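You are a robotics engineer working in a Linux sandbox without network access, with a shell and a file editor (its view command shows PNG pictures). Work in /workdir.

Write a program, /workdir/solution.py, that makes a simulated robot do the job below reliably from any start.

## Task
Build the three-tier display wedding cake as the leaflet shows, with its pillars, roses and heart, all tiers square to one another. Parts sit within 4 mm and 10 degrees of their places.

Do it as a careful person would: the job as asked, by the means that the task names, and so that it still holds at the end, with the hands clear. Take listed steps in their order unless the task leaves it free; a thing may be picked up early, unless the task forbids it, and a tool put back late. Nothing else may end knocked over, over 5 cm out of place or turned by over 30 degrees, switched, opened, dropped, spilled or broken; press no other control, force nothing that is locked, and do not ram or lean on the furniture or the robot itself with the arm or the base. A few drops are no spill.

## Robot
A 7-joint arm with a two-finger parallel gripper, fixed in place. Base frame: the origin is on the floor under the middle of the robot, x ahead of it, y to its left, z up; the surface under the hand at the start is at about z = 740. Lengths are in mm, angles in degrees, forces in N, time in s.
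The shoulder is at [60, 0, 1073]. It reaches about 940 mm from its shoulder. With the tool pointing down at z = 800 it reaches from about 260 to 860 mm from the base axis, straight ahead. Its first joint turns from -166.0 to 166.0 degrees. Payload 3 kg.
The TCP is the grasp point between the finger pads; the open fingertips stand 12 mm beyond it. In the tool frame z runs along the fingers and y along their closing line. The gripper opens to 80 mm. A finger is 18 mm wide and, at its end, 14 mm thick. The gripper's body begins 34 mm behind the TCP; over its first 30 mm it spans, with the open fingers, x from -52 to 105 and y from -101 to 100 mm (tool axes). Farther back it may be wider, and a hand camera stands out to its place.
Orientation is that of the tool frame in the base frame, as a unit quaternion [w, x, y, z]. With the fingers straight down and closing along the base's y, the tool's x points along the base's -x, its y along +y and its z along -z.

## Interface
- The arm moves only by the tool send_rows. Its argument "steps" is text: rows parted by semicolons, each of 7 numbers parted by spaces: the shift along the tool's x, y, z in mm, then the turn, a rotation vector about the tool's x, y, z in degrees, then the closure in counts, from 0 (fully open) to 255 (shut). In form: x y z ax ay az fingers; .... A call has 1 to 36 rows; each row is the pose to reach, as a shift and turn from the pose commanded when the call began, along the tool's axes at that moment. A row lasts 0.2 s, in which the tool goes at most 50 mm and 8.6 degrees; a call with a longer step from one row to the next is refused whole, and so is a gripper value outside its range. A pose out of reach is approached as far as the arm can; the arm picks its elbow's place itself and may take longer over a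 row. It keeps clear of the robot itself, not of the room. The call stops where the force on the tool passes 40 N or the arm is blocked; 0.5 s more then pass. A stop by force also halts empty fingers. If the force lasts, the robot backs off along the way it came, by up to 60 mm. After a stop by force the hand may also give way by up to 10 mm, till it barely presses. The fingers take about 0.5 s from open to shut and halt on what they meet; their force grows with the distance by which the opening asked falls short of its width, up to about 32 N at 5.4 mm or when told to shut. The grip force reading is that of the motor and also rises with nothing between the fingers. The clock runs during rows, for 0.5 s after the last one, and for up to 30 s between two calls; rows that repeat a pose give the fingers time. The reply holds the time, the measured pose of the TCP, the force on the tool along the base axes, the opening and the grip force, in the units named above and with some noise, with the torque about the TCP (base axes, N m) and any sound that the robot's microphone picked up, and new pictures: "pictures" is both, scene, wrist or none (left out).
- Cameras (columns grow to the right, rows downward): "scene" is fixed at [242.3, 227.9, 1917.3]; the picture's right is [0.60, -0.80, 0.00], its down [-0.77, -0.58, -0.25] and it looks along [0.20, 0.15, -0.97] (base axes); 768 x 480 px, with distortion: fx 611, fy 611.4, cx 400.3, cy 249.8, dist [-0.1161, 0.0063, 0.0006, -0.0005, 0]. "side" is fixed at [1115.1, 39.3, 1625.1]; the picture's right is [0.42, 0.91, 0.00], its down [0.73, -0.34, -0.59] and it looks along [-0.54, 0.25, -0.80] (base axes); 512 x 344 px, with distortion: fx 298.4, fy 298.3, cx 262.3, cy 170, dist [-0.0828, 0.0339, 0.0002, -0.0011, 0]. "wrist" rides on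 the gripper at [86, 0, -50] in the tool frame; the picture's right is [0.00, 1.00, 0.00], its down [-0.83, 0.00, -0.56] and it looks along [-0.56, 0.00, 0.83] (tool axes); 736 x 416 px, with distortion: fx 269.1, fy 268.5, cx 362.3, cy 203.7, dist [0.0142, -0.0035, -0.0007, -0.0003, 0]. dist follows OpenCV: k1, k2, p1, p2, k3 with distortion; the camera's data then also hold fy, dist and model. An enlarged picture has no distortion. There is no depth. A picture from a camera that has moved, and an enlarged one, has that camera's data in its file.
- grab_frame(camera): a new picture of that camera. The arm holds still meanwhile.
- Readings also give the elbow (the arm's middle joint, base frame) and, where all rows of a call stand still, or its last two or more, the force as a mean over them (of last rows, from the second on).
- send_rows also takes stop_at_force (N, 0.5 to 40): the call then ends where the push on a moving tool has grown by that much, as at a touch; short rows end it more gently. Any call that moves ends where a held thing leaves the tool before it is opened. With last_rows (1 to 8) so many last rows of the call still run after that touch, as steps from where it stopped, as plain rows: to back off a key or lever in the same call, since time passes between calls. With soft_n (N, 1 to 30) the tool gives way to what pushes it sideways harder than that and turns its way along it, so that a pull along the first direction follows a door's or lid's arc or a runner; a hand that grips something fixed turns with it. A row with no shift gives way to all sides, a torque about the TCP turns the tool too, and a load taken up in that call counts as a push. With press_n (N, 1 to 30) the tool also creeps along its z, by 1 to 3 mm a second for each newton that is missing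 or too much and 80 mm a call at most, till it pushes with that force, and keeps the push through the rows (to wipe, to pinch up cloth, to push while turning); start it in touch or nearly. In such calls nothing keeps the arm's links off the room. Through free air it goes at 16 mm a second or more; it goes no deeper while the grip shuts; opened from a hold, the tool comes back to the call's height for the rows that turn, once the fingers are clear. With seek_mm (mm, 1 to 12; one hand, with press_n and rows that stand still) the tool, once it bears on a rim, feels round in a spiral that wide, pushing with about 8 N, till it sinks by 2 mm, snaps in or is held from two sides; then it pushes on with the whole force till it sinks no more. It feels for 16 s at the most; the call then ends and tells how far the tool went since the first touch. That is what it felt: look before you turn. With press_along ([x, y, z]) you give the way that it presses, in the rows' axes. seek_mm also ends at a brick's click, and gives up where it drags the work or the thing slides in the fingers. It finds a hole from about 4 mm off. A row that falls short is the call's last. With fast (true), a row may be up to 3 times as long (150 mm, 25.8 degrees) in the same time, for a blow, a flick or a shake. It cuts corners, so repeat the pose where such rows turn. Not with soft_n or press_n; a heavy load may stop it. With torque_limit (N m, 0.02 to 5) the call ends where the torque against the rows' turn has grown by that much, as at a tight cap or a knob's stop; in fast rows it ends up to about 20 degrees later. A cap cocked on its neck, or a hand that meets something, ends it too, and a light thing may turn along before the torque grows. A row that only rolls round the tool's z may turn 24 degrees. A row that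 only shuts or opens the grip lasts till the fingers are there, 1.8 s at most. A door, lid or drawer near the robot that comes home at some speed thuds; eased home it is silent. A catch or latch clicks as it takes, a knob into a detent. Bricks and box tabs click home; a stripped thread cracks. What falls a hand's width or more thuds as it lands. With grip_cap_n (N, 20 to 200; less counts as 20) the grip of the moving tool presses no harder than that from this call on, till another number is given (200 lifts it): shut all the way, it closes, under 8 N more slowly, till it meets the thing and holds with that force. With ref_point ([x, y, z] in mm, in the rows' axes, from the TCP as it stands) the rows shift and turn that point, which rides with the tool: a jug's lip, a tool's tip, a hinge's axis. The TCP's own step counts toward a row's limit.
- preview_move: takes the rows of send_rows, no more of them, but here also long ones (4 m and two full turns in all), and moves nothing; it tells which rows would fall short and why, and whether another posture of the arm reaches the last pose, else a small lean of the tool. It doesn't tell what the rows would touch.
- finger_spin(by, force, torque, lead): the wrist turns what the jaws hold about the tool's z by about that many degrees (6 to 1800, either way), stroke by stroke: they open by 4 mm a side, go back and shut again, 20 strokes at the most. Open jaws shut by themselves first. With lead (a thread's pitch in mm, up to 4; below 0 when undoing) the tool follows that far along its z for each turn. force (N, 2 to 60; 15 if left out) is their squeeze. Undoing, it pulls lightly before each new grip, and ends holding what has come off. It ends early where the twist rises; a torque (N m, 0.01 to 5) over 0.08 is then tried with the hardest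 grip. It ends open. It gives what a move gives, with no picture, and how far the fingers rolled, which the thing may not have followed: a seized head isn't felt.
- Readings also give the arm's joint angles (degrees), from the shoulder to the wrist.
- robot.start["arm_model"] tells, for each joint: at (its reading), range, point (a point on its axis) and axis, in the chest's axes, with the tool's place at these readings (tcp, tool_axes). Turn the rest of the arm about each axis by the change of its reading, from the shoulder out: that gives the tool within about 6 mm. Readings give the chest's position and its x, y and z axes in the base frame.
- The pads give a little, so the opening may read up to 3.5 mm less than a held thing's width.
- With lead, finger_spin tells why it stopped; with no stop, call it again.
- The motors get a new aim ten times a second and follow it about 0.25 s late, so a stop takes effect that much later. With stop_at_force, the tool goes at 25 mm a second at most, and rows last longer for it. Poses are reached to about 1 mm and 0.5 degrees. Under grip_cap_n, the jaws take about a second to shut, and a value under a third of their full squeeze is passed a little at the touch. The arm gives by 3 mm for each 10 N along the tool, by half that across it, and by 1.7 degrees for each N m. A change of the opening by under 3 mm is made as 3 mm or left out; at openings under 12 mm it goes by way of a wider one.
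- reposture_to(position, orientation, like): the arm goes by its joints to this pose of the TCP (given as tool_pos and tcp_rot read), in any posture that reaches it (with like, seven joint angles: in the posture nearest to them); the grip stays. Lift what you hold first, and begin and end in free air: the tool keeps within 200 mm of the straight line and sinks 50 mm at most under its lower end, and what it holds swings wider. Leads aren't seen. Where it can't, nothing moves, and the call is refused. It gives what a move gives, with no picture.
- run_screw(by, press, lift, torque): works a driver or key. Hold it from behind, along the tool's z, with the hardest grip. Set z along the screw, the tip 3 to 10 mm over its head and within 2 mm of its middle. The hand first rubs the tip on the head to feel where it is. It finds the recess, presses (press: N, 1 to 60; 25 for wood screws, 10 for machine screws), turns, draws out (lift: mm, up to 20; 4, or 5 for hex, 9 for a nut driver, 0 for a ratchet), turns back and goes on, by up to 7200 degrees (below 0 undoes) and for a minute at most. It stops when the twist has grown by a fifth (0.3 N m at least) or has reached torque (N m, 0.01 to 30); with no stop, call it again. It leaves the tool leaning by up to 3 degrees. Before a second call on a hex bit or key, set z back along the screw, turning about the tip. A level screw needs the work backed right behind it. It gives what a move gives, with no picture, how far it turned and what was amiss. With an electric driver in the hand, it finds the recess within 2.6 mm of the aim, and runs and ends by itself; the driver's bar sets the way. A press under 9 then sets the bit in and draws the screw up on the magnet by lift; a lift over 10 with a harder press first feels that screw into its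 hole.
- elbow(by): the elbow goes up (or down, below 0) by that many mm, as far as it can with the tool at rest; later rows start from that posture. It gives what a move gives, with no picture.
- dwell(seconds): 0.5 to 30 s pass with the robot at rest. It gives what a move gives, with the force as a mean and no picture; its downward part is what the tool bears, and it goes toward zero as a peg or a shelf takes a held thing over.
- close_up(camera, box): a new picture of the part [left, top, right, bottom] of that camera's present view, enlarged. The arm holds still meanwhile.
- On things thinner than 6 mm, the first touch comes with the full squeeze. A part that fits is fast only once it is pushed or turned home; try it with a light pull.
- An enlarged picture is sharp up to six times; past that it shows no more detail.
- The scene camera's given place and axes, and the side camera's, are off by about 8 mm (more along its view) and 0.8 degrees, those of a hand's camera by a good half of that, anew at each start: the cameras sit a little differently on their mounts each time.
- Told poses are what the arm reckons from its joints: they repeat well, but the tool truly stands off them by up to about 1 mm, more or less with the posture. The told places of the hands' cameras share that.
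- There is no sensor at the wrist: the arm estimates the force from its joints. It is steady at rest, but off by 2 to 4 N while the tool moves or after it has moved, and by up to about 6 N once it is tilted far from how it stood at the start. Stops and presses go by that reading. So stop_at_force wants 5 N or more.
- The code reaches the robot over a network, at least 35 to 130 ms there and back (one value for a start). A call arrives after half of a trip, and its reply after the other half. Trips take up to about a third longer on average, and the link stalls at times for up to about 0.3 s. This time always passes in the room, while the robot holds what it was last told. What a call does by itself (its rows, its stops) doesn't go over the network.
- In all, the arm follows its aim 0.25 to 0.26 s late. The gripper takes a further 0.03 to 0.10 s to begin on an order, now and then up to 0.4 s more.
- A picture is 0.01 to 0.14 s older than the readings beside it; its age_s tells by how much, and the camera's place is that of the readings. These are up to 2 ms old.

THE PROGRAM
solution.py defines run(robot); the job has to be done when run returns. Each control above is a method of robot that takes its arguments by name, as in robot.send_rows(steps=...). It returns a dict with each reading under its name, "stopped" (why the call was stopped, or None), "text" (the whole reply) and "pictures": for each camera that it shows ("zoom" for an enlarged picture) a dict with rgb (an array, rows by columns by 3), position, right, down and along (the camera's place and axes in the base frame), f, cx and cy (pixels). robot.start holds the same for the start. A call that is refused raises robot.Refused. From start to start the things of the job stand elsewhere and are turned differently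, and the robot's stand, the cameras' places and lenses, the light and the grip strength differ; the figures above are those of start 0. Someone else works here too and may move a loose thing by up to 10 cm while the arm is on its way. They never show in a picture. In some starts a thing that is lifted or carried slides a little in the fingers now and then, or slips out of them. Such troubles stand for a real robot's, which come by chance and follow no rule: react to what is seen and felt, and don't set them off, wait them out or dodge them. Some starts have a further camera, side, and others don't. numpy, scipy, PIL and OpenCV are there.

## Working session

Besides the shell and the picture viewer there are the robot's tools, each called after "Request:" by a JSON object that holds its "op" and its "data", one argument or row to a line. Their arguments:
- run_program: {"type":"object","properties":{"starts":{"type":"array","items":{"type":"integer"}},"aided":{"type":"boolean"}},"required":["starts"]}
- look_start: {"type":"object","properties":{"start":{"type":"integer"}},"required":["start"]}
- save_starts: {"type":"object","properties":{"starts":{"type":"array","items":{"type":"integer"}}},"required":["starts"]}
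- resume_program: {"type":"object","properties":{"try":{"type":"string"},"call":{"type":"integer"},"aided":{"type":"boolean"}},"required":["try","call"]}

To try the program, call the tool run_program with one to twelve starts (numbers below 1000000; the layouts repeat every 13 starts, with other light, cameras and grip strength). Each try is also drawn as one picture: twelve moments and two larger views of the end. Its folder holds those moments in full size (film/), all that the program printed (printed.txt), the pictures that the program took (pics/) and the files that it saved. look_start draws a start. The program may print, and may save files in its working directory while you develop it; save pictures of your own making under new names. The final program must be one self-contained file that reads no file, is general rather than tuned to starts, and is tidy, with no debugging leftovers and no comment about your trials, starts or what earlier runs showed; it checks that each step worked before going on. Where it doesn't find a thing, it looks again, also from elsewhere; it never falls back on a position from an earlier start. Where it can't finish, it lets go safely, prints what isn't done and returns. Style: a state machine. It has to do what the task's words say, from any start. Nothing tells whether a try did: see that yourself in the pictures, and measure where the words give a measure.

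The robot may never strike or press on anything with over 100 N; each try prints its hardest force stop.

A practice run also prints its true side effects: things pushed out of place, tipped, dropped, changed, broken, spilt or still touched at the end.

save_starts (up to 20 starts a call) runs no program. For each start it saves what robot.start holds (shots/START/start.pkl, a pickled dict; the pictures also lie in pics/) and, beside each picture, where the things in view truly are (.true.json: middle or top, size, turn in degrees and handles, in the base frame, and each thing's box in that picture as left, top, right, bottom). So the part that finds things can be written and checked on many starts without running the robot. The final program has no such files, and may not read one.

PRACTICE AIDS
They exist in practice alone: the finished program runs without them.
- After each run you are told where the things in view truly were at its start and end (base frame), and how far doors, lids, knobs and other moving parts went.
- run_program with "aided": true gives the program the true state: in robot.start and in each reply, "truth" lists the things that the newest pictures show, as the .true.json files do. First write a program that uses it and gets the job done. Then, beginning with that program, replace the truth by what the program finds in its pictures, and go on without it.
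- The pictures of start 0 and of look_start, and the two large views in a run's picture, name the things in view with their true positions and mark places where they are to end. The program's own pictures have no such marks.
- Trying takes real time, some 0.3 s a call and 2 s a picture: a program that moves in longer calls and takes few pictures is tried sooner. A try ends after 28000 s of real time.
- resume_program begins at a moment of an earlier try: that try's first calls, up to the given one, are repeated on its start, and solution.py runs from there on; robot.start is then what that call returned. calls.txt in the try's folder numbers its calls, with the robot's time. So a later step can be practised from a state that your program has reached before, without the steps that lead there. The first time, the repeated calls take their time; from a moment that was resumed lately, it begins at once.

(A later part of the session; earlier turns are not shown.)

```bash
cd /workdir && cat src/e_plan.py
```

```text
# ---------------------------------------------------------------------------- planning

SPARE_OPENING = 11      # how much wider than the part the fingers come and go
DRAG = 30               # how far a part is dragged that can't be grasped where it lies
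HOVER = 55              # height over the grasp for the last look


@dataclass
class Choice:
    """A pose of the tool with what it costs; for setting down, also the part's pose and its seat."""
    cost: float
    tool: np.ndarray
    grip: Grip = None
    part: np.ndarray = None
    seat: Seat = None
    rest: tuple = None      # off a seat: the free spot, and the yaw and tilt that the part comes to rest with
    floor: float = None     # and that spot's height
    drag: np.ndarray = None  # instead of a grasp: how far the fingertips drag the part


def level_roll(pose):
    """The pose of a round part, rolled about its axis till its y is level."""
    return pose @ turn(z=-np.degrees(np.arctan2(-pose[2, 1], pose[2, 0])) if tilt(pose) % 180 > 0.01 else 0)


def alike(pose, other):
    difference = inverse(pose) @ other
    return length(difference[:3, 3]) < 12 and length(rotation_vector(difference)) < 20


class Planner:
    """Chooses how to take a part and where to put it.  A part that can't go straight to the cake
    goes by way of a hole in the rack, or is laid down where it can be taken better."""

    def __init__(self, bench, thing, margin=1.3, to_come=()):
        self.bench, self.arm, self.kind, self.margin = bench, bench.arm, thing.kind, margin
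        self.others = [*bench.without(thing), *to_come]
        strays = [other for other in self.others if other.kind.colours and not other.seat and other not in to_come]
        self.seats = [seat for seat in bench.free_seats(thing.kind) + [thing.seat] * bool(thing.seat)
                      if clearances([seat.pose], thing.kind.skin, strays, 1)[0] > 0]
        self.placings, self.outlooks = {}, {}

    def rank(self, choices, grip, own=()):
        """Those choices that leave the hand room, by their cost with that of crowding and leaning."""
        choices = [choice for choice in choices if lean_of(choice.tool) < self.kind.most_lean]
        if not choices:
            return []
        tools = np.array([choice.tool for choice in choices])
        tips = clearances(tools, fingers(round(grip.width + SPARE_OPENING)).skin, self.others, 4)
        palm, free = np.zeros(len(choices)), tips > self.margin
        if free.any():
            palm[free] = clearances(tools[free], PALM.skin, [*self.others, *own], 14)
        ranked = []
        for choice, tip_gap, palm_gap in zip(choices, tips, palm):
            if palm_gap > self.margin:
                twist = angle_between(-choice.tool[:2, 0], choice.tool[:2, 3])
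                choice.cost += 4 / tip_gap - 1 + 0.7 * (14 / palm_gap - 1) + lean_of(choice.tool) / 45 + twist / 250
                choice.cost += 2 * sum(alike(choice.tool, pose) for pose in self.bench.mishaps)
                ranked.append(choice)
        return sorted(ranked, key=lambda choice: choice.cost)

    def strain(self, tool):
        """What it costs the arm to get there straight down from the hover; infinite if it can't."""
        postures = [self.arm.posture(shift(z=height) @ tool) for height in (0, HOVER)]
        if (any(joints is None for joints in postures) or self.arm.link_clearances(postures, self.others).min() < 15
                or clearances([shift(z=height) @ tool for height in (15, 30, HOVER)], PALM.skin, self.others, 2).min() < 1):
            return np.inf
        return max(15 - postures[0][5], 0) / 20 + max(45 - postures[0][3], 0) / 20

    def picks(self, pose):
        """The ways to grasp the part where it is, best first."""
        pose, ranked = pose if self.kind.square else level_roll(pose), []
        for grip in self.kind.grips:
            choices = []
            for roll in grip.rolls:
                straight = pose @ shift(*grip.point) @ turn(x=90 * grip.by_ends) @ turn(z=roll) @ DOWNWARD
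                if grip.by_ends and abs(straight[2, 1]) < 0.34:
                    straight = placed(swing(straight[:3, 1], straight[:3, 1] * (1, 1, 0)) @ straight, straight[:3, 3])
                for slant in np.arange(-180, 180, 5) if abs(straight[2, 1]) < 0.34 else []:
                    tool = straight @ turn(y=slant)
                    for rise in (0, 3, 6, 7.5, 9, 11) if abs(slant) <= grip.most_slant and tool[2, 2] < -0.5 else []:
                        if rise <= grip.most_rise and abs(rise * tool[2, 0]) < 8.1 and abs(rise * tool[2, 2]) < 9.1:
                            cost = rise / 7 + 4 * abs(tool[2, 1]) + grip.cost
                            choices.append(Choice(cost, shift(z=rise) @ tool, grip, pose))
            ranked += self.rank(choices, grip, [Thing(self.kind, pose)])
        return sorted(ranked, key=lambda choice: choice.cost)

    def seatings(self, hold, grip, rack):
        """The ways to put the part, held so, into a seat."""
        choices = []
        slant = np.degrees(np.arctan2(hold[0, 2], -hold[2, 2]))
        for seat in self.seats if angle_between(hold[:3, 2], -UP) < self.kind.most_lean else []:
            if seat.on_cake or rack:
                for yaw in QUARTERS if self.kind.square else range(0, 360, 15):
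                    part = seat.pose @ turn(z=yaw)
                    if self.kind is HEART and abs(part[:3, 1] @ self.bench.one(TABLE).pose[:3, 1]) < 0.7:
                        continue
                    cost = abs(slant - grip.best_slant) / 30 + (0 if seat.on_cake else 5)
                    choices.append(Choice(cost, part @ inverse(hold), grip, part, seat))
        return self.rank(choices, grip)

    @cached_property
    def free_spots(self):
        """Level places off the cake with room for the part, the handiest first."""
        grid = self.bench.surface(10, self.others)
        kernel = cv2.getStructuringElement(cv2.MORPH_ELLIPSE, (2 * int(self.kind.radius / 10 + 1.5) + 1,) * 2)
        level = cv2.morphologyEx(np.pad(grid[..., 2], 1), cv2.MORPH_GRADIENT, kernel)[1:-1, 1:-1] < 1.5
        level &= grid[..., 2] < self.bench.one(TABLE).pose[2, 3] + 9
        room = cv2.distanceTransform(np.pad(np.uint8(level), 1), cv2.DIST_L2, 3)[1:-1, 1:-1]
        points, room = grid[level], room[level]
        spots = []
        for point in points[np.argsort(abs(length(points[:, :2]) - 560) - 40 * np.minimum(room, 5))]:
            if len(spots) < 8 and all(length(point - spot) > 70 for spot in spots):
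                spots.append(point)
        return spots

    def resting(self, index, yaw, rest, lean=0.0):
        """The part's pose on a free spot, leaning that much from how it comes to rest."""
        pose = turn(z=yaw) @ lying(self.kind, rest + lean)
        return shift(*self.free_spots[index] - UP * transform(pose, self.kind.corners)[:, 2].min()) @ pose

    def layings(self, hold, grip, rests):
        """The ways to lay the part, held so, on a free spot; each with how it comes to rest."""
        choices = []
        for index, rest, yaw in product(range(len(self.free_spots)), rests, range(0, 360, 30)):
            for lean in (0, 8, -8, 16) if 0 < rest < 180 else (0,):
                part = self.resting(index, yaw, rest, lean)
                if self.kind.square:
                    parts = [part, part @ turn(z=180)]
                else:
                    down = transform(inverse(placed(part, 0)), -UP)
                    parts = [part @ turn(z=bearing(down) - bearing(hold[2, :3])) if rest < 180 else part]
                choices += [Choice(abs(lean) / 6 + index / 8, part @ inverse(hold), grip, part, None,
                                   (index, yaw * (rest < 180), rest), self.free_spots[index][2]) for part in parts]
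        return self.rank(choices, grip)

    def placing(self, hold, grip, layings, rack=True):
        """The best way to put down the part, held so, that gets it into a seat after so many
        layings; or None."""
        if not self.kind.square:
            hold = hold @ turn(z=bearing(hold[2, :3] if grip.by_ends else hold[1, :3]))
        key = (grip, layings, rack, *np.round(hold[:3].ravel() * np.tile([25, 25, 25, 0.7], 3)))
        if key not in self.placings:
            found = []
            for choice in self.layings(hold, grip, self.kind.rests[:layings]) if layings else self.seatings(hold, grip, rack):
                if len(found) > 3 or any(other.cost <= choice.cost for other in found):
                    break
                if self.outlook(choice, layings) < np.inf:
                    choice.cost += self.outlook(choice, layings) / 2 + self.strain(choice.tool)
                    found += [choice] * bool(choice.cost < np.inf)
            self.placings[key] = min(found, key=lambda choice: choice.cost, default=None)
        return self.placings[key]

    def outlook(self, choice, layings):
        """What it costs to go on from where the choice leaves the part."""
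        if layings and (choice.rest, layings) not in self.outlooks:
            self.outlooks[choice.rest, layings] = self.search(self.resting(*choice.rest), layings - 1)[0]
        return self.outlooks[choice.rest, layings] if layings else 0

    def search(self, pose, layings, rack=True):
        """The cost of the best grasp of the part at this pose, and that grasp."""
        found, holds = [], set()
        for pick in self.picks(pose):
            if len(found) > (2 if layings else 20) or any(cost <= pick.cost for cost, _ in found):
                break
            hold = inverse(pick.tool) @ pick.part
            key = (pick.grip, *np.round(hold[:3, 2] * 25), *np.round(hold[:3, 3] * 0.7))
            if key in holds or not (layings or angle_between(hold[:3, 2], -UP) < self.kind.most_lean):
                continue
            strain = self.strain(pick.tool)
            if strain < np.inf:
                holds.add(key)
                placing = self.placing(hold, pick.grip, layings, rack)
                if placing:
                    found.append((pick.cost + strain + placing.cost, pick))
        return min(found, key=FIRST, default=(np.inf, None))

    def any_pick(self, thing):
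        """The handiest grasp, wherever the part can go from there; or None."""
        return next((pick for pick in self.picks(thing.pose) if self.strain(pick.tool) < np.inf), None)

    def best_pick(self, thing):
        """The grasp that gets the part to the cake with the fewest layings; or None."""
        for layings in range(len(self.kind.rests) + 1):
            pick = self.search(thing.pose, layings, thing.seat is None and tilt(thing.pose) > 20)[1]
            if pick:
                return pick
        return self.any_pick(thing)

    def best_drag(self, thing):
        """A way to press on the part's top and drag it toward more room; or None."""
        corners, table, grip = thing.corners, self.bench.one(TABLE).pose, Grip((0, 0, 0), 0)
        top = corners[corners[:, 2] > corners[:, 2].max() - 0.5].mean(0)
        walls = [other for other in self.others if other.corners[:, 2].max() > corners[:, 2].min() + 5]
        ways = np.array([turn(z=yaw)[:3, 0] for yaw in range(0, 360, 20)])
        ends = thing.middle + DRAG * ways
        rooms = np.minimum(np.min([wall.distance(ends) for wall in walls], 0),
                           (np.array(TABLE_SIZE) / 2 - abs(transform(inverse(table), ends)[:, :2])).min(1))
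        choices = []
        for way, room, end in zip(ways, rooms, ends):
            cost = max(length(end[:2]) - 750, 0) / 8 - min(room, 70) / 5
            for yaw, lean in product(range(0, 360, 45), (0, 20)):
                tool = turn(*np.cross(UP, way) * lean) @ turn(z=bearing(way) + yaw) @ DOWNWARD @ shift(z=-12)
                choices.append(Choice(cost, shift(*top) @ tool, grip, thing.pose, drag=DRAG * way))
        return next((choice for choice in self.rank(choices, grip) if self.strain(choice.tool) < np.inf
                     and self.rank([Choice(0, shift(*choice.drag) @ choice.tool)], grip)), None)

    def best_placing(self, hold, grip, aside):
        """Where to put the held part, or None.  With aside at 1 it stays off the cake, at 2 also off the rack."""
        seats = self.seats
        self.seats = [seat for seat in seats if aside < (1 if seat.on_cake else 2)]
        placing, self.seats, self.placings = self.placing(hold, grip, 0), seats, {}
        for layings in range(1, len(self.kind.rests) + 1):
            placing = placing or self.placing(hold, grip, layings)
        return placing or next((choice for rest in (*self.kind.rests, 0) for choice in self.layings(hold, grip, [rest])
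                                if self.strain(choice.tool) < np.inf), None)
```

```bash
cd /workdir && cat src/d_bench.py
```

```text
# ---------------------------------------------------------------------- the workbench

TABLE_HEIGHT = 740
REACH = 980

# How far a fit may stray in x, y, z and in the turns about them.
STANDING = (4, 4, 0.02, 0.005, 0.005, 3)
SEATED = (2, 2, 0.7, 0.7, 0.7, 3)
RESTING = (4, 4, 3, 1, 1, 3)
LOOSE = (3, 3, 3, 6, 6, 6)
IN_PLACE = (1, 1, 0.3, 0.1, 0.1, 0.5)
CAKE_HOLES = np.array([(x, y, 74.0) for x, y in corners_at(69) + sides_at(72)])
OVERVIEWS = [(-170, 0), (-100, 60), (-250, -60), (60, 0)]   # depth on the table, and the hand's yaw


def nearest_quarter(pose, reference):
    """Of the four poses that a square thing looks alike in, the one nearest to the reference."""
    return min((pose @ turn(z=yaw) for yaw in QUARTERS), key=lambda p: angle_between(p[:3, 0], reference[:3, 0]))


def lying(kind, rest):
    """A part's pose about its middle when it is tipped toward x by that angle."""
    return turn(y=rest) @ turn(z=90 * (kind is HEART)) @ shift(*-kind.middle)


class Bench:
    """What is known of the table and the things on it, and the looking that keeps it true."""

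    def __init__(self, robot, arm):
        self.robot, self.arm = robot, arm
        self.wide = View(robot.start["pictures"]["wrist"])
        self.mount = inverse(arm.pose) @ self.wide.told     # the camera in the tool frame
        self.mount_error, self.offset = np.eye(4), np.zeros(3)
        self.things, self.seats, self.table_tint = [], [], None
        self.load = None                                    # the held thing, with its pose in the tool frame
        self.mishaps = []                                   # poses of the tool that have not worked

    @property
    def calibrated(self):
        return self.table_tint is not None

    @property
    def held(self):
        return Thing(self.load.kind, self.arm.pose @ self.load.pose)

    @property
    def hand_skin(self):
        load = [transform(self.load.pose, self.load.kind.skin)] if self.load else []
        return np.vstack([PALM.skin, fingers(round(self.arm.opening)).skin, *load])

    def all(self, kind):
        return [thing for thing in self.things if thing.kind is kind]

    def one(self, kind):
        return self.all(kind)[0]

    def without(self, *things):
        return [thing for thing in self.things if thing not in things]

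    def free_seats(self, kind):
        """The empty seats for a kind; those on the cake count once their holder is built in."""
        return [seat for seat in self.seats if seat.kind is kind and all(t.seat is not seat for t in self.things)
                and (seat.holder.seat or not seat.holder.kind.grips)]

    def cake_before(self, kind):
        """The parts that will stand on the cake when a kind's turn comes."""
        things = self.all(BOTTOM_TIER)
        for part, holder, points in takewhile(lambda step: step[0] is not kind, STEPS):
            base = next(thing for thing in things if thing.kind is holder)
            things += [Thing(part, base.pose @ shift(*point)) for point in points]
        return things[1:]

    def move(self, thing, pose):
        """Notes a thing's new pose; what is seated on it goes along."""
        for other in self.things:
            if other.seat and other.seat.holder is thing:
                self.move(other, pose @ inverse(thing.pose) @ other.pose)
        thing.pose = pose

    def seat_of(self, thing):
        """The seat that the thing is home in, if any."""
        for seat in [thing.seat] * bool(thing.seat) + self.free_seats(thing.kind):
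            miss = inverse(seat.pose) @ thing.pose
            rough = any(colour in ROUGHNESS for colour in thing.kind.colours)
            askew = seat.on_cake and thing.kind.square and abs((bearing(miss[:3, 0]) + 45) % 90 - 45) > 5
            if length(miss[:3, 3]) < (2.6 + 0.7 * rough if seat.on_cake else 4.5) and tilt(miss) < 5 + 5 * rough and not askew:
                return seat
        return None

    def surface(self, cell, things):
        """A grid over the table, laid on top of the things."""
        grid = level_grid(self.one(TABLE).pose, TABLE_SIZE, cell)
        for thing in things:
            for solid in thing.kind.body if thing.kind not in (TABLE, WALLS) else []:
                corners = transform(thing.pose, solid.corners)
                mask = np.zeros(grid.shape[:2], np.uint8)
                cells = (transform(inverse(self.one(TABLE).pose), corners)[:, :2] + np.array(TABLE_SIZE) / 2) / cell
                cv2.fillConvexPoly(mask, cv2.convexHull(np.int32(np.round(cells))), 1)
                grid[..., 2] = np.maximum(grid[..., 2], mask * corners[:, 2].max())
        return grid

    # ---- taking pictures

    def corrected(self, view):
        view.pose = shift(*-self.offset) @ view.told @ self.mount_error
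        return view

    def picture(self, points=None):
        """A picture from the hand, enlarged on the points if any are given."""
        hand = [Thing(fingers(round(self.arm.opening)), self.arm.pose)] + ([self.held] if self.load else [])
        if points is not None:
            pixels = self.wide.project(points, self.arm.pose @ self.mount @ self.mount_error)
            size = self.wide.size
            half = np.clip((np.ptp(pixels, axis=0) / size).max(), 1 / 6, 1) * size / 2
            middle = np.clip((pixels.min(0) + pixels.max(0)) / 2, half, size - half)
            if half[0] < 0.45 * size[0]:
                frame = [int(round(value)) for value in (*(middle - half), *(middle + half))]
                return self.corrected(View(self.robot.close_up(camera="wrist", box=frame)["pictures"]["zoom"], hand))
        return self.corrected(View(self.robot.grab_frame(camera="wrist")["pictures"]["wrist"], hand))

    def close_up(self, thing, spare=10):
        """A picture enlarged on the thing and that many mm round it."""
        return self.picture((thing.corners[::5, None] + lattice(spare, spare)).reshape(-1, 3))

    def look_round(self, thing):
        """Close pictures of a thing from several sides."""
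        views = []
        for yaw, slant in ((0, 30), (-60, 0), (60, 0)):
            if self.face(thing.middle, 160 + 0.7 * thing.kind.radius, yaw, slant, [thing], views):
                views.append(self.close_up(thing, 25))
        return views

    def travel(self, goal):
        return self.arm.travel(goal, self.things, self.hand_skin)

    def face(self, target, distance, yaw=0, slant=25, ignore=(), taken=()):
        """Points the camera at the target, as near to the yaw (from straight out) and the slant as
        reach, room and a clear sight allow, and from another side than the views taken.  False if it can't."""
        options = []
        for option_yaw, option_slant, extra in product(range(-90, 181, 30), (-15, 0, 15, 30), (0, 70, 160)):
            pose = turn(z=bearing(target) + option_yaw) @ DOWNWARD @ turn(y=option_slant)
            camera = pose @ self.mount
            eye = target - camera[:3, 2] * (distance + extra)
            alike = sum(angle_between(eye - target, view.eye - target) < 22 for view in taken)
            options.append((abs(option_yaw - yaw) / 45 + abs(option_slant - slant) / 15 + extra / 50 + 4 * alike,
                            placed(pose, eye - camera[:3, 3]), eye))
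        gaps = clearances([option[1] for option in options], self.hand_skin, self.things, 30)
        options = sorted((option for option, gap in zip(options, gaps) if gap > 25), key=FIRST)
        probes, best = target + np.vstack([np.eye(3), -np.eye(3)[:2]]) * 10, []
        for cost, pose, eye in options:
            if len(best) == 3 and cost >= best[-1][0]:
                break
            joints = self.arm.posture(pose)
            if joints is not None and self.arm.link_clearances([joints], self.things)[0] > 30:
                cost += 8 * hidden_from(eye, probes, self.without(*ignore)).mean() + max(50 - joints[3], 20 - joints[5], 0) / 10
                best = sorted([*best, (cost, pose)], key=FIRST)[:3]
        return any(self.travel(pose) for _, pose in best)

    # ---- the first survey

    def fit_table(self, views, area, turns):
        """Finds the table near the pose area, and gives whether it did.  Its front edge says how far
        back it stands, for a cabinet may hide the back edge."""
        score, pose = find_level(TABLE, views, area, (2400, 2400), 8, turns)[0]
        pose = pose if pose[:3, 1] @ pose[:3, 3] > 0 else pose @ turn(z=180)
        grid = level_grid(pose @ shift(y=-240), (TABLE_SIZE[0], 480), 4)
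        steps = 0
        for image, counts in (view.flatten(grid) for view in views):
            light = np.log(image[..., 0]) + image @ CONTRAST["wood"]
            steps += (np.clip(light[4:] - light[:-4], -1, 1) * counts[4:] * counts[:-4]).sum(1)
        pose = pose @ shift(y=4 * (np.argmax(steps) + 2) - 480 + TABLE_SIZE[1] / 2)
        pose, share = fit(Thing(TABLE, pose), views, [], (10, 10, 0.01, 0.001, 0.001, 1), (15, 8, 5))
        found = score > 0.15 and share > 0.33
        if found:
            self.things[:2] = Thing(TABLE, pose), Thing(WALLS, pose)
        return found

    def find_table(self):
        self.things = []
        for camera in ("scene", "side", "wrist"):
            if camera in self.robot.start["pictures"]:
                view = View(self.robot.grab_frame(camera=camera)["pictures"][camera])
                if self.fit_table([view], shift(*self.arm.pose[:2, 3], TABLE_HEIGHT), np.arange(0, 180, 1.5)):
                    return
        raise Trouble("the table was not found")

    def take_overviews(self, depth, yaw):
        views = []
        spots = [transform(self.one(TABLE).pose, (x, depth, 0)) for x in (-340, 0, 340)]
        for spot in sorted(spots, key=lambda spot: length(spot - min(spots[::2], key=lambda end: length(
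                end - self.arm.pose[:3, 3])))):
            if self.face(spot, 430, yaw, 20, self.things):
                views.append(self.picture())
        return views

    def calibrate(self, cake):
        """Finds how the camera truly sits on the hand, from the bottom tier seen from many sides."""
        views, poses = [], []
        for yaw, slant, distance in ((0, 30, 230), (-75, 15, 230), (0, -15, 260), (75, 15, 210), (150, 0, 240)):
            self.face(transform(cake.pose, (0, 0, 74)), distance, yaw, slant, [cake])
            self.arm.follow([self.arm.pose] * 2)
            views.append(self.picture(transform(cake.pose, CAKE_HOLES * (1.6, 1.6, 1))))
            poses.append(self.arm.pose)
        system = np.vstack([np.hstack([pose[:3, :3], np.eye(3)]) for pose in poses])
        solution = np.linalg.lstsq(system, np.concatenate([view.told[:3, 3] - pose[:3, 3]
                                                           for view, pose in zip(views, poses)]), rcond=None)[0]
        self.mount, self.offset = placed(self.mount, solution[:3]), solution[3:]
        miss = [self.adjust_camera(cake, views, rough) for rough in (True, False, False)][-1]
        if miss > 0.8:
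            raise Trouble("the camera could not be calibrated")

    def adjust_camera(self, cake, views, rough):
        """Finds the cake in each view, and then the cake's pose and the camera's error that suit all.
        Gives the usual miss that is left."""
        seen, start = [], cake.pose
        for view in map(self.corrected, views):
            pose = max((find_level(cake.kind, [view], start @ shift(z=height), (300, 300), 1.5, range(-6, 7, 2))[0]
                        for height in range(-18, 19, 6)), key=FIRST)[1] if rough else start
            pose, share = fit(Thing(cake.kind, pose), [view], [], (6, 6, 10, 2, 2, 2),
                              (6, 4, 2, 1) if rough else (1.5, 0.8))
            if share > 0.4:
                seen.append((view, view.project(transform(pose, CAKE_HOLES))))
        if len(seen) < 3:
            raise Trouble("the bottom tier was not seen well enough")

        def unpack(values):
            return start @ shift(*values[:3]) @ turn(z=values[3]), shift(*values[4:7]) @ turn(*values[7:])

        def misses(values):
            pose, error = unpack(values)
            points = transform(pose, CAKE_HOLES)
            return np.concatenate([((view.project(points, shift(*-self.offset) @ view.told @ error) - pixels)
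                                    / view.pixels_per_mm(points)[:, None]).ravel() for view, pixels in seen])

        bounds = np.array([60, 60, 40, 10, 25, 25, 25, 3, 3, 3])
        result = least_squares(misses, np.zeros(10), bounds=(-bounds, bounds), loss="soft_l1", f_scale=0.3)
        cake.pose, self.mount_error = unpack(result.x)
        return np.median(abs(result.fun))

    def start_survey(self):
        """Finds the table and the bottom tier and calibrates the camera.  Gives the overviews."""
        self.mount_error = np.eye(4)
        self.find_table()
        for depth, yaw in OVERVIEWS:
            views = self.take_overviews(depth, yaw)
            score, pose = find_level(BOTTOM_TIER, views, self.one(TABLE).pose, TABLE_SIZE, 3, range(-45, 45, 3))[0]
            if score > 0.3:
                break
        else:
            raise Trouble("the bottom tier was not found")
        self.things.append(Thing(BOTTOM_TIER, pose))
        self.calibrate(self.things[-1])
        views = [self.corrected(view) for view in views] + self.take_overviews(*OVERVIEWS[1])
        area = self.one(TABLE).pose
        if not self.fit_table(views, placed(area, np.r_[area[:2, 3], self.one(BOTTOM_TIER).pose[2, 3]]), range(-6, 7)):
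            raise Trouble("the table's edges were not seen")
        grid = level_grid(self.one(TABLE).pose, np.subtract(TABLE_SIZE, 60), 10)
        self.table_tint = np.median(np.vstack([image[counts] for image, counts in
                                               (view.flatten(grid) for view in views)]), 0)[1:]
        return views

    # ---- finding things

    def sight(self, thing, views, spread, reaches=(3, 1.5, 0.8)):
        """Fits a thing near its pose.  Gives whether it is there (None if it doesn't show) and its pose."""
        others = self.without(thing)
        pose, share = fit(thing, views, others, spread, reaches)
        if np.isnan(share):
            return None, pose
        if share > 0.42 and thing.kind.colours not in ((), ("white",)):
            return bool(match(thing.kind, views, others, self.table_tint, [pose], np.zeros((1, 3)))[0, 0] > 0.2), pose
        return share > 0.42, pose

    def confirm(self, thing, views, spread, reaches=(3, 1.5, 0.8)):
        """As sight, but notes the pose of a thing that is there."""
        there, pose = self.sight(thing, views, spread, reaches)
        if there:
            self.move(thing, pose)
        return there

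    def find_large(self, kind, views):
        """Looks for a thing that stands level on the table, or for a part on the mat or something higher."""
        table, known, others = self.one(TABLE).pose, self.all(kind), self.without(*self.all(kind))
        turns = np.arange(-60, 60, 2) if kind is LEAFLET else np.arange(-45, 45, 3)
        for heights in ((8, 0), (74, 32)) if kind.grips else ((0,),):
            found = [one for height in heights
                     for one in find_level(kind, views, table @ shift(z=height), (1200, 720), 2.5, turns)]
            pose, share = best_fit(kind, found, views, others, RESTING if kind.grips else STANDING, (6, 3, 1.5))
            if share > 0.4:
                if known:
                    self.move(known[0], nearest_quarter(pose, known[0].pose) if kind.square else pose)
                else:
                    self.things.append(Thing(kind, pose))
                return True
        return False

    def read_rack(self, rack, views):
        """Measures the rack by the pillars in it, which also tell which way round it stands."""
        fits = [fit(Thing(PILLAR_CAPS, rack.pose @ turn(z=yaw)), views, [], STANDING, (6, 3, 1.5)) for yaw in QUARTERS]
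        rack.pose, share = max(fits, key=lambda found: np.nan_to_num(found[1]))
        if not share > 0.45:
            self.things.remove(rack)
            raise Trouble("the pillars were not seen in the rack")
        self.seats += [Seat(kind, rack, point) for kind, point in RACK_HOLES]

    def find_seated(self, kind, views):
        for seat in self.free_seats(kind):
            for yaw in range(0, 180, 20) if kind.square else [0]:
                thing = Thing(kind, seat.pose @ turn(z=yaw), seat)
                if self.confirm(thing, views, SEATED[:5] + (8,)) and self.seat_of(thing) is seat:
                    self.things.append(thing)
                    break

    def spots(self, kind, views):
        """Points within reach where a small part's colours show and no known thing accounts for them, best first."""
        cell, best, heights, table = 4, 0, 0, self.one(TABLE).pose
        ground = self.surface(cell, [thing for thing in self.things if not thing.kind.colours])
        alike = [thing for thing in self.things if any(solid.colour in kind.colours for solid in thing.kind.solids)]
        for height in (10, 25, 42):
            grid, total, count = ground + np.float32(UP * height), 0, 0.4
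            for view in views:
                image, counts = view.flatten(grid, self.things)
                behind = view.eye + (grid - view.eye) * (view.eye[2] - table[2, 3]) / (view.eye[2] - grid[..., 2:])
                counts &= (abs(transform(inverse(table), behind)[..., :2]) < np.array(TABLE_SIZE) / 2 - 8).all(-1)
                counts &= view.sample(view.project(grid), view.heights(alike)) == 0
                like = np.max([likeness(image[..., 1:] - self.table_tint, colour) for colour in kind.colours], 0)
                total = total + cv2.GaussianBlur(np.float32(counts & (like > 0.2)), (0, 0), 1.7)
                count = count + cv2.GaussianBlur(np.float32(counts), (0, 0), 1.7)
            heights = np.where(total / count > best, height, heights)
            best = np.maximum(best, total / count)
        best[length(ground[..., :2]) > REACH] = 0
        if kind is HEART:
            board = abs(ground[..., 2] - self.one(BOTTOM_TIER).pose[2, 3] - 10) < 1
            best[cv2.dilate(np.uint8(board), np.ones((5, 5))) > 0] *= 0.4
        return [ground[peak] + UP * heights[peak] for score, peak in peaks(best, ground, 28, 8) if score > 0.22]

    def lay_flat(self, thing, views):
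        """Corrects the pose of a heart that lies on its face: it has only one way to do so."""
        if thing.kind is HEART and abs(tilt(thing.pose) - HEART.rests[0]) < 7 and abs(thing.pose[2, 0]) < 0.2:
            pose = shift(*thing.middle) @ turn(z=bearing(thing.pose[:3, 2])) @ lying(HEART, HEART.rests[0])
            low = transform(pose, HEART.corners)[:, 2].min()
            gap = min(other.distance(np.r_[thing.middle[:2], low][None])[0] for other in self.without(thing))
            if gap < 3:
                thing.pose = fit(Thing(HEART, shift(z=-gap) @ pose), views, self.without(thing), STANDING)[0]

    def inspect(self, kind, spot):
        """Looks closely at a spot for a small part, and notes the part if it is there."""
        thing = Thing(kind, shift(*spot - kind.middle))
        views = self.look_round(thing)
        if len(views) < 2:
            return None
        thing.pose, score, share = find_loose(kind, views, self.things, self.table_tint, spot)
        if score < 0.35 or share < 0.6 or any(length(other.middle - thing.middle) < 15
                                              for other in self.things if other.kind.colours):
            return None
        self.lay_flat(thing, views)
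        thing.seat = self.seat_of(thing)
        self.things.append(thing)
        return thing

    def locate(self, thing):
        """Measures a thing from several sides.  If it isn't about where it was, it is forgotten."""
        views = self.look_round(thing)
        if not (thing.kind.colours and views):
            there = self.confirm(thing, views, RESTING, (6, 3, 1.5, 0.8))
        else:
            there, pose = self.sight(thing, views, LOOSE)
            if not there or fit(Thing(thing.kind, pose), views, self.without(thing), LOOSE, (0.8,))[1] < 0.75:
                found, score, share = find_loose(thing.kind, views, self.without(thing), self.table_tint, thing.middle)
                if score > 0.35 and share > 0.6:
                    there, pose = True, found
            thing.pose = pose
            self.lay_flat(thing, views)
        if there:
            thing.seat = self.seat_of(thing)
        else:
            self.things.remove(thing)
        return bool(there)

    def sight_seat(self, seat, views):
        """The pose of a seat as it shows from the arm's present posture.  Notes it if the holder has shifted."""
        holder = seat.holder
        if not seat.on_cake:
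            holder = Thing(Kind("hole", holes(2 * seat.kind.solids[0].rim.max() + 0.6, [(0, 0)], 0)), seat.pose)
        pose, share = fit(holder, views, self.without(seat.holder), (0.7, 0.7, 0.5, 0.1, 0.1, 0.3), (5, 3, 1.5, 0.8))
        if share < 0.2 and seat.kind.colours:
            raise Trouble(f"the {seat.holder.kind.name} has moved")
        if not share > 0.5:
            return seat.pose
        seen = pose @ inverse(holder.pose) @ seat.pose
        if seat.on_cake and length((seen - seat.pose)[:2, 3]) > 2:
            self.confirm(holder, views, SEATED if holder.seat else STANDING)
        return seen

    def check_large(self, views):
        """Checks the large things in the views, and looks for those that are not where they were."""
        for kind in LARGE:
            known = self.all(kind)
            if known and (known[0].seat or self.sight(known[0], views, IN_PLACE)[0] is not False):
                continue
            if not (self.load and self.load.kind is kind or self.find_large(kind, views)) and kind.grips:
                self.things = self.without(*known)
        for kind, holder, points in STEPS:
            for thing in self.all(holder):
                if not any(seat.kind is kind and seat.holder is thing for seat in self.seats):
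                    self.seats = [seat for seat in self.seats if seat.kind is not kind or not seat.on_cake]
                    self.seats += [Seat(kind, thing, point) for point in points]

    def check_small(self, views, steps):
        """Checks the small parts of these steps, and looks for those that are missing."""
        if not self.all(RACK):
            raise Trouble("the rack was not found")
        views = views + self.look_round(self.one(RACK))
        if all(seat.on_cake for seat in self.seats):
            self.read_rack(self.one(RACK), views)
        small = [(kind, len(points)) for kind, _, points in steps if kind.colours]
        for kind, count in small:
            self.things = self.without(*[thing for thing in self.all(kind)
                                         if not thing.built_in and self.sight(thing, views, SEATED)[0] is False])
            if len(self.all(kind)) < count:
                self.find_seated(kind, views)
        for kind, count in small:
            for spot in self.spots(kind, views)[:count + 3] if len(self.all(kind)) < count else []:
                if len(self.all(kind)) < count and all(thing.distance(spot[None])[0] > 5 for thing in self.all(kind)):
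                    self.inspect(kind, spot)
```

```bash
cd /workdir && cat src/a_geom.py
```

```text
"""Builds the three-tier display cake of the leaflet.

Every part has a small solid model.  The models are fitted to the edges in the hand
camera's pictures, and the same models keep the hand clear of everything on the table.
A state machine takes the parts through locate, grasp, carry, set down and verify.
Lengths are in mm and angles in degrees; poses are 4 x 4 matrices in the base frame.
"""
from collections import Counter
from contextlib import suppress
from dataclasses import dataclass, field
from enum import Enum, auto
from functools import cached_property, lru_cache
from itertools import product, takewhile
from operator import itemgetter

import cv2
import numpy as np
from scipy.optimize import least_squares
from scipy.spatial.transform import Rotation


# ---------------------------------------------------------------------------- geometry

def shift(x=0.0, y=0.0, z=0.0):
    pose = np.eye(4)
    pose[:3, 3] = x, y, z
    return pose


def turn(x=0.0, y=0.0, z=0.0):
    """The pose of a rotation vector."""
    pose = np.eye(4)
    pose[:3, :3] = cv2.Rodrigues(np.radians(np.array([x, y, z], float)))[0]
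    return pose


def rotation_vector(pose):
    return Rotation.from_matrix(pose[:3, :3]).as_rotvec(degrees=True)


def inverse(pose):
    result = np.eye(4)
    result[:3, :3] = pose[:3, :3].T
    result[:3, 3] = -pose[:3, 3] @ pose[:3, :3]
    return result


def transform(pose, points):
    return np.asarray(points) @ pose[:3, :3].T + pose[:3, 3]


def placed(pose, position):
    """The pose's orientation at another position."""
    result = pose.copy()
    result[:3, 3] = position
    return result


def length(vectors):
    return np.linalg.norm(vectors, axis=-1)


def unit(vectors):
    return vectors / np.maximum(length(vectors), 1e-9)[..., None]


def angle_between(a, b):
    return np.degrees(np.arccos(np.clip(unit(np.asarray(a)) @ unit(np.asarray(b)), -1, 1)))


def bearing(vector):
    return np.degrees(np.arctan2(vector[1], vector[0]))


def tilt(pose):
    return angle_between(pose[:3, 2], UP)


def swing(a, b):
    """The shortest rotation that takes direction a to direction b."""
    axis = np.cross(a, b)
    return turn(*(unit(axis) if length(axis) > 1e-9 else np.array([1.0, 0, 0])) * angle_between(a, b))


def along_loop(corners, spacing):
    """Evenly spaced points of a closed polygon, and its direction at each."""
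    sides = np.roll(corners, -1, 0) - corners
    ends = np.cumsum(length(sides))
    count = max(int(ends[-1] / spacing), 8)
    run = (np.arange(count) + 0.5) * ends[-1] / count
    side = np.searchsorted(ends, run)
    way = unit(sides[side])
    return corners[side] + sides[side] - way * (ends[side] - run)[:, None], way


def bunches(points):
    """The points in bunches of near neighbours, all of one size."""
    if len(points) <= BUNCH:
        return np.resize(points, (1, BUNCH, 3))
    order = points[:, np.ptp(points, axis=0).argmax()].argsort()
    return np.vstack([bunches(points[half]) for half in np.array_split(order, 2)])


BUNCH = 26
FIRST = itemgetter(0)
UP = np.array([0.0, 0.0, 1.0])
DOWNWARD = np.diag([-1.0, 1.0, -1.0, 1.0])


# ------------------------------------------------------------------------------ models

class Solid:
    """A convex piece: a rectangle (or a point) with a rim whose width changes along z.

    The profile lists (z, rim).  With one entry the piece is a flat mark, such as the mouth
    of a hole.  The colour names how its outline stands out; None means it is not fitted.
    """

    def __init__(self, colour, profile, half=(0, 0), frame=np.eye(4)):
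        self.colour, self.half, self.frame, self.back = colour, np.array(half, float), frame, inverse(frame)
        self.z, self.rim = np.array(profile, float).T
        self.flat = len(self.z) == 1
        angles = np.radians(np.arange(4.5, 360, 9))
        ways = np.stack([np.cos(angles), np.sin(angles)], 1)
        self.rings = [transform(frame, np.c_[np.sign(ways) * half + ways * rim * 1.002, np.full(len(ways), z)])
                      for z, rim in profile]
        self.corners = np.vstack(self.rings)
        self.middle = self.corners.mean(0)
        self.radius = length(self.corners - self.middle).max()

    def distance(self, points):
        x, y, z = transform(self.back, points).T
        x, y = abs(x) - self.half[0], abs(y) - self.half[1]
        side = np.hypot(np.maximum(x, 0), np.maximum(y, 0)) + np.minimum(np.maximum(x, y), 0)
        side -= np.interp(z, self.z, self.rim)
        end = np.maximum(self.z[0] - z, z - self.z[-1])
        return np.hypot(np.maximum(side, 0), np.maximum(end, 0)) + np.minimum(np.maximum(side, end), 0)

    def skin(self, spacing):
        """Points all over the surface."""
        size = 2 * (self.half + self.rim.max())
        steps = [np.linspace(-s / 2, s / 2, int(s / spacing) + 2) for s in size]
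        heights = np.linspace(self.z[0], self.z[-1], int(np.ptp(self.z) / spacing) + 2)
        points = transform(self.frame, np.stack(np.meshgrid(*steps, heights[[0, -1]]), -1).reshape(-1, 3))
        rings = np.array(self.rings)
        walls = [along_loop(np.apply_along_axis(lambda c: np.interp(z, self.z, c), 0, rings), spacing)[0]
                 for z in heights]
        return np.vstack([points[self.distance(points) < 0.5]] + walls)


def disc(colour, diameter, low, high, frame=np.eye(4)):
    return Solid(colour, [(low, diameter / 2), (high, diameter / 2)], frame=frame)


def box(x, y, z, colour=None, corner=0.5, frame=np.eye(4)):
    return Solid(colour, [(z[0], corner), (z[1], corner)], (np.ptp(x) / 2 - corner, np.ptp(y) / 2 - corner),
                 frame @ shift(np.mean(x), np.mean(y)))


def block(side, low, high, corner, colour=None):
    return box((-side / 2, side / 2), (-side / 2, side / 2), (low, high), colour, corner)


def face(colour, width, depth, z, corner, frame=np.eye(4)):
    return Solid(colour, [(z, corner)], (width / 2 - corner, depth / 2 - corner), frame)


def holes(diameter, places, z):
    return [Solid("dark", [(z, diameter / 2)], frame=shift(x, y)) for x, y in places]


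def peg(colour, diameter, depth):
    return Solid(colour, [(-depth, diameter / 2 - 1.5), (1.5 - depth, diameter / 2), (0, diameter / 2)])


def corners_at(offset):
    return [(offset, offset), (-offset, offset), (-offset, -offset), (offset, -offset)]


def sides_at(offset):
    return [(0, offset), (-offset, 0), (offset, 0), (0, -offset)]


@dataclass(eq=False)
class Grip:
    """Where a part is pinched.  The roll is that of the closing line from the part's y, the
    slant that of the fingers from the part's axis (above 0 the camera's side is up), and the rise
    how much higher they may hold.  A grip by the ends closes along the axis."""
    point: tuple
    width: float
    rolls: tuple = tuple(range(0, 360, 15))
    most_slant: float = 180
    best_slant: float = 0
    most_rise: float = 11
    by_ends: bool = False
    cost: float = 0


@dataclass(eq=False)
class Kind:
    """A sort of thing.  Its origin is the middle of the face that it is seated on."""
    name: str
    solids: list
    grips: list = field(default_factory=list)
    depth: float = 0          # how far it goes into, or onto, its seat
    square: bool = False      # whether its turn about z matters
    rests: tuple = (0,)       # the tilts at which it lies on a level surface
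    colours: tuple = ()       # what it is picked out by, if it is small
    most_lean: float = 60     # how far the hand may lean with it

    def __post_init__(self):
        self.body = [solid for solid in self.solids if not solid.flat]
        self.corners = np.vstack([solid.corners for solid in self.solids])
        self.middle = (self.corners.min(0) + self.corners.max(0)) / 2
        self.radius = length(self.corners - self.middle).max()

    @cached_property
    def skin(self):
        return bunches(np.vstack([solid.skin(8) for solid in self.body]))


@dataclass(eq=False)
class Thing:
    kind: Kind
    pose: np.ndarray
    seat: object = None       # the seat that it stands in, if any

    @property
    def middle(self):
        return transform(self.pose, self.kind.middle)

    @property
    def corners(self):
        return transform(self.pose, self.kind.corners)

    @property
    def built_in(self):
        return self.seat is not None and self.seat.on_cake

    def distance(self, points):
        local = transform(inverse(self.pose), points)
        return np.min([solid.distance(local) for solid in self.kind.body], 0)


@dataclass(eq=False)
class Seat:
    """A place for a part on another thing: on the cake, or else in the rack."""
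    kind: Kind
    holder: Thing
    point: tuple

    @property
    def pose(self):
        return self.holder.pose @ shift(*self.point)

    @property
    def on_cake(self):
        return self.holder.kind is not RACK


def pillar(name, foot, depth, width, shaft, height, pin):
    solids = [peg("white", foot, depth), disc("white", width, 0, 5), disc(None, shaft + 2, 5, 7),
              Solid("white", [(7, shaft / 2), (height - 7, shaft / 2 - 0.5)]),
              disc(None, shaft + 1, height - 7, height - 5),
              disc("white", width, height - 5, height),
              Solid("white", [(height, pin / 2), (height + 6.5, pin / 2), (height + 9, 1.5)])]
    return Kind(name, solids, [Grip((0, 0, height - 2.5), width), Grip((0, 0, height / 2 - 5), shaft, cost=3)],
                depth, rests=(90,), colours=("white",))


def plate(name, side, thickness, offset, bore, boss, height):
    top = thickness + height
    solids = [block(side, 0, thickness, 6), face("white", side - 0.4, side - 0.4, thickness, 6.5),
              Solid("white", [(thickness, boss / 2), (top - 2.5, boss / 2), (top, boss / 2 - 2.5)])]
    return Kind(name, solids + holes(bore, corners_at(offset), thickness),
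                [Grip((0, 0, thickness + 15), boss, most_slant=30, most_rise=6)], 9, True)


def tier(side, low, high):
    return [Solid(None, [(low, 7), (high - 3.5, 7), (high, 3.5)], (side / 2 - 7,) * 2),
            block(side + 5, low, low + 15, 7), face("white", side - 1.2, side - 1.2, high - 1.5, 7)]


ACROSS = turn(x=90)
QUARTERS = (0, 90, 180, 270)
TABLE_SIZE = 1200, 800

TABLE = Kind("table", [box((-600, 600), (-400, 400), (-40, 0)), face("wood", *TABLE_SIZE, 0, 1)])
WALLS = Kind("walls", [box((-700, -600), (-1200, 500), (-100, 1000)), box((-700, 1200), (400, 500), (-100, 1000)),
                       box((-700, 1200), (150, 400), (350, 1000))])
LEAFLET = Kind("leaflet", [box((-210, 210), (0, 297), (-8, 0), frame=turn(x=60)),
                           face("white", 420, 297, 0, 1, turn(x=60) @ shift(y=148.5))])
MAT = Kind("mat", [block(320, 0, 8, 10), face("teal", 320, 320, 8, 10)], square=True)
RACK = Kind("rack", [block(256, 0, 32, 6, "brown"), face("brown", 256, 256, 32, 6)], square=True)
BOTTOM_TIER = Kind("bottom tier", [block(240, 0, 10, 6)] + tier(190, 10, 74) + holes(15.8, corners_at(69), 74)
                   + holes(11, sides_at(72), 74), square=True)
MIDDLE_TIER = Kind("middle tier", tier(120, 0, 50) + holes(34.2, [(0, 0)], 50) + holes(13.5, corners_at(40), 50),
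                   [Grip((x, y, 44), 45, rolls, most_slant=0, most_rise=0) for (x, y), rolls in
                    zip(sides_at(38), [(0, 180), (90, 270), (90, 270), (0, 180)])], 25, True)
TOP_TIER = Kind("top tier", tier(56, 0, 42) + holes(19.9, [(0, 0)], 42), [Grip((0, 0, 33), 56, QUARTERS, most_slant=30, most_rise=6)], 23, True)
LARGE_PLATE = plate("large plate", 160, 6, 69, 8.4, 30, 25)
SMALL_PLATE = plate("small plate", 100, 5, 40, 7.5, 16, 22.5)
LONG_PILLAR = pillar("long pillar", 12, 25, 21, 16, 62, 7)
SHORT_PILLAR = pillar("short pillar", 10, 20, 19, 14, 48, 6)
SMALL_ROSE = Kind("small rose", [peg("white", 7, 20), disc("green", 26, 0, 3),
                                 Solid("pink", [(3, 10), (8, 15), (14, 16.5), (19, 14), (22, 8)])],
                  [Grip((0, 0, 15), 33, best_slant=-20), Grip((0, 0, 18.5), 33, most_slant=65, best_slant=-20),
                   Grip((0, 0, 1), 42, (0, 180), by_ends=True, cost=3), Grip((0, 0, -12), 7, most_rise=6, cost=3)],
                  20, rests=(90, 180), colours=("pink", "green"))
LARGE_ROSE = Kind("large rose", [peg("white", 30, 16), disc("green", 38, 0, 3),
                                 Solid("red", [(3, 14), (11, 21), (19, 23), (26, 19), (30, 11)])],
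                  [Grip((0, 0, 19), 46, best_slant=-15), Grip((0, 0, 7), 46, (0, 180), by_ends=True, cost=3),
                   Grip((0, 0, -10), 30, most_rise=6, cost=3)],
                  16, rests=(90, 180), colours=("red", "green"))
HEART = Kind("heart", [peg("gold", 16, 14), disc("gold", 25.6, 0, 4.5),
                       disc("gold", 25.6, -4, 4, shift(11.8, 0, 35.4) @ ACROSS),
                       disc("gold", 25.6, -4, 4, shift(-11.8, 0, 35.4) @ ACROSS),
                       box((-14, 14), (-14, 14), (-4, 4), "gold", frame=shift(z=25.4) @ ACROSS @ turn(z=45))],
             [Grip((0, 0, 37), 8, (0, 180)), *(Grip((0, y, 35.4), 49, (90, 270)) for y in (-2.5, 2.5)),
              Grip((0, 0, 2.2), 25.6, (75, 90, 105, 255, 270, 285)),
              Grip((0, 0, 17), 60, (0, 180), by_ends=True, cost=3)],
             14, True, (101.4,), ("gold",), 105)

# The leaflet's steps: the part, what it goes on, and where.
STEPS = [(SMALL_ROSE, BOTTOM_TIER, [(x, y, 74) for x, y in sides_at(72)]),
         (LONG_PILLAR, BOTTOM_TIER, [(x, y, 74) for x, y in corners_at(69)]),
         (LARGE_PLATE, BOTTOM_TIER, [(0, 0, 74 + 62)]),
         (MIDDLE_TIER, LARGE_PLATE, [(0, 0, 6)]),
         (LARGE_ROSE, MIDDLE_TIER, [(0, 0, 50)]),
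         (SHORT_PILLAR, MIDDLE_TIER, [(x, y, 50) for x, y in corners_at(40)]),
         (SMALL_PLATE, MIDDLE_TIER, [(0, 0, 50 + 48)]),
         (TOP_TIER, SMALL_PLATE, [(0, 0, 5)]),
         (HEART, TOP_TIER, [(0, 0, 42)])]
LARGE = (BOTTOM_TIER, LEAFLET, RACK, LARGE_PLATE, MIDDLE_TIER, SMALL_PLATE, TOP_TIER, MAT)
RACK_HOLES = ([(kind, (x, y, 32)) for kind, y in ((LONG_PILLAR, 96), (SHORT_PILLAR, 32), (SMALL_ROSE, -96))
               for x in (-96, -32, 32, 96)] + [(LARGE_ROSE, (-45, -32, 32)), (HEART, (45, -32, 32))])
PILLAR_CAPS = Kind("pillar caps", [disc("white", 2 * cap.rim[0], *cap.z, shift(*point)) for kind, point in RACK_HOLES
                                   if kind in (LONG_PILLAR, SHORT_PILLAR) for cap in kind.solids[-2:-1]])


@lru_cache(maxsize=None)
def fingers(opening):
    """The two fingers, in the tool frame."""
    near = opening / 2
    return Kind("fingers", [box((-width, width), (near, near + thickness), z, frame=side)
                            for side in (turn(), turn(z=180))
                            for width, thickness, z in ((9, 14, (0, 12)), (10, 20, (-14, 0)), (10.5, 28, (-34, -14)))])


PALM = Kind("palm", [box((-20, 20), (-101, 101), (-50, -34), corner=8), disc(None, 160, -145, -120),
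                     box((-31, 31), (-101, 101), (-110, -50), corner=15), box((-52, -28), (-18, 18), (-78, -38)),
                     box((80, 106), (-14, 14), (-75, -43)), box((30, 85), (-12, 12), (-95, -60))])


def clearances(poses, skin, things, most):
    """For each pose, how far a skin (given in its frame) stays from the things, up to most."""
    poses = np.asarray(poses)
    rotations, places = poses[:, :3, :3].transpose(0, 2, 1), poses[:, None, :3, 3]
    middles = skin.mean(1)
    radii, cloud = length(skin - middles[:, None]).max(1), middles @ rotations + places
    low, high = cloud.min(1) - radii.max(), cloud.max(1) + radii.max()
    result = np.full(len(poses), float(most))
    for thing in things:
        for solid in thing.kind.body:
            corners = transform(thing.pose, solid.corners)
            close = np.flatnonzero(((high > corners.min(0) - most) & (low < corners.max(0) + most)).all(1) & (result > -5))
            if len(close):
                back = inverse(thing.pose)
                gaps = solid.distance(transform(back, cloud[close].reshape(-1, 3))).reshape(len(close), -1)
                pose, bunch = np.nonzero(gaps - radii < result[close, None])
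                points = transform(back, skin[bunch] @ rotations[close[pose]] + places[close[pose]])
                np.minimum.at(result, close[pose], solid.distance(points.reshape(-1, 3)).reshape(-1, BUNCH).min(1))
    return result
```

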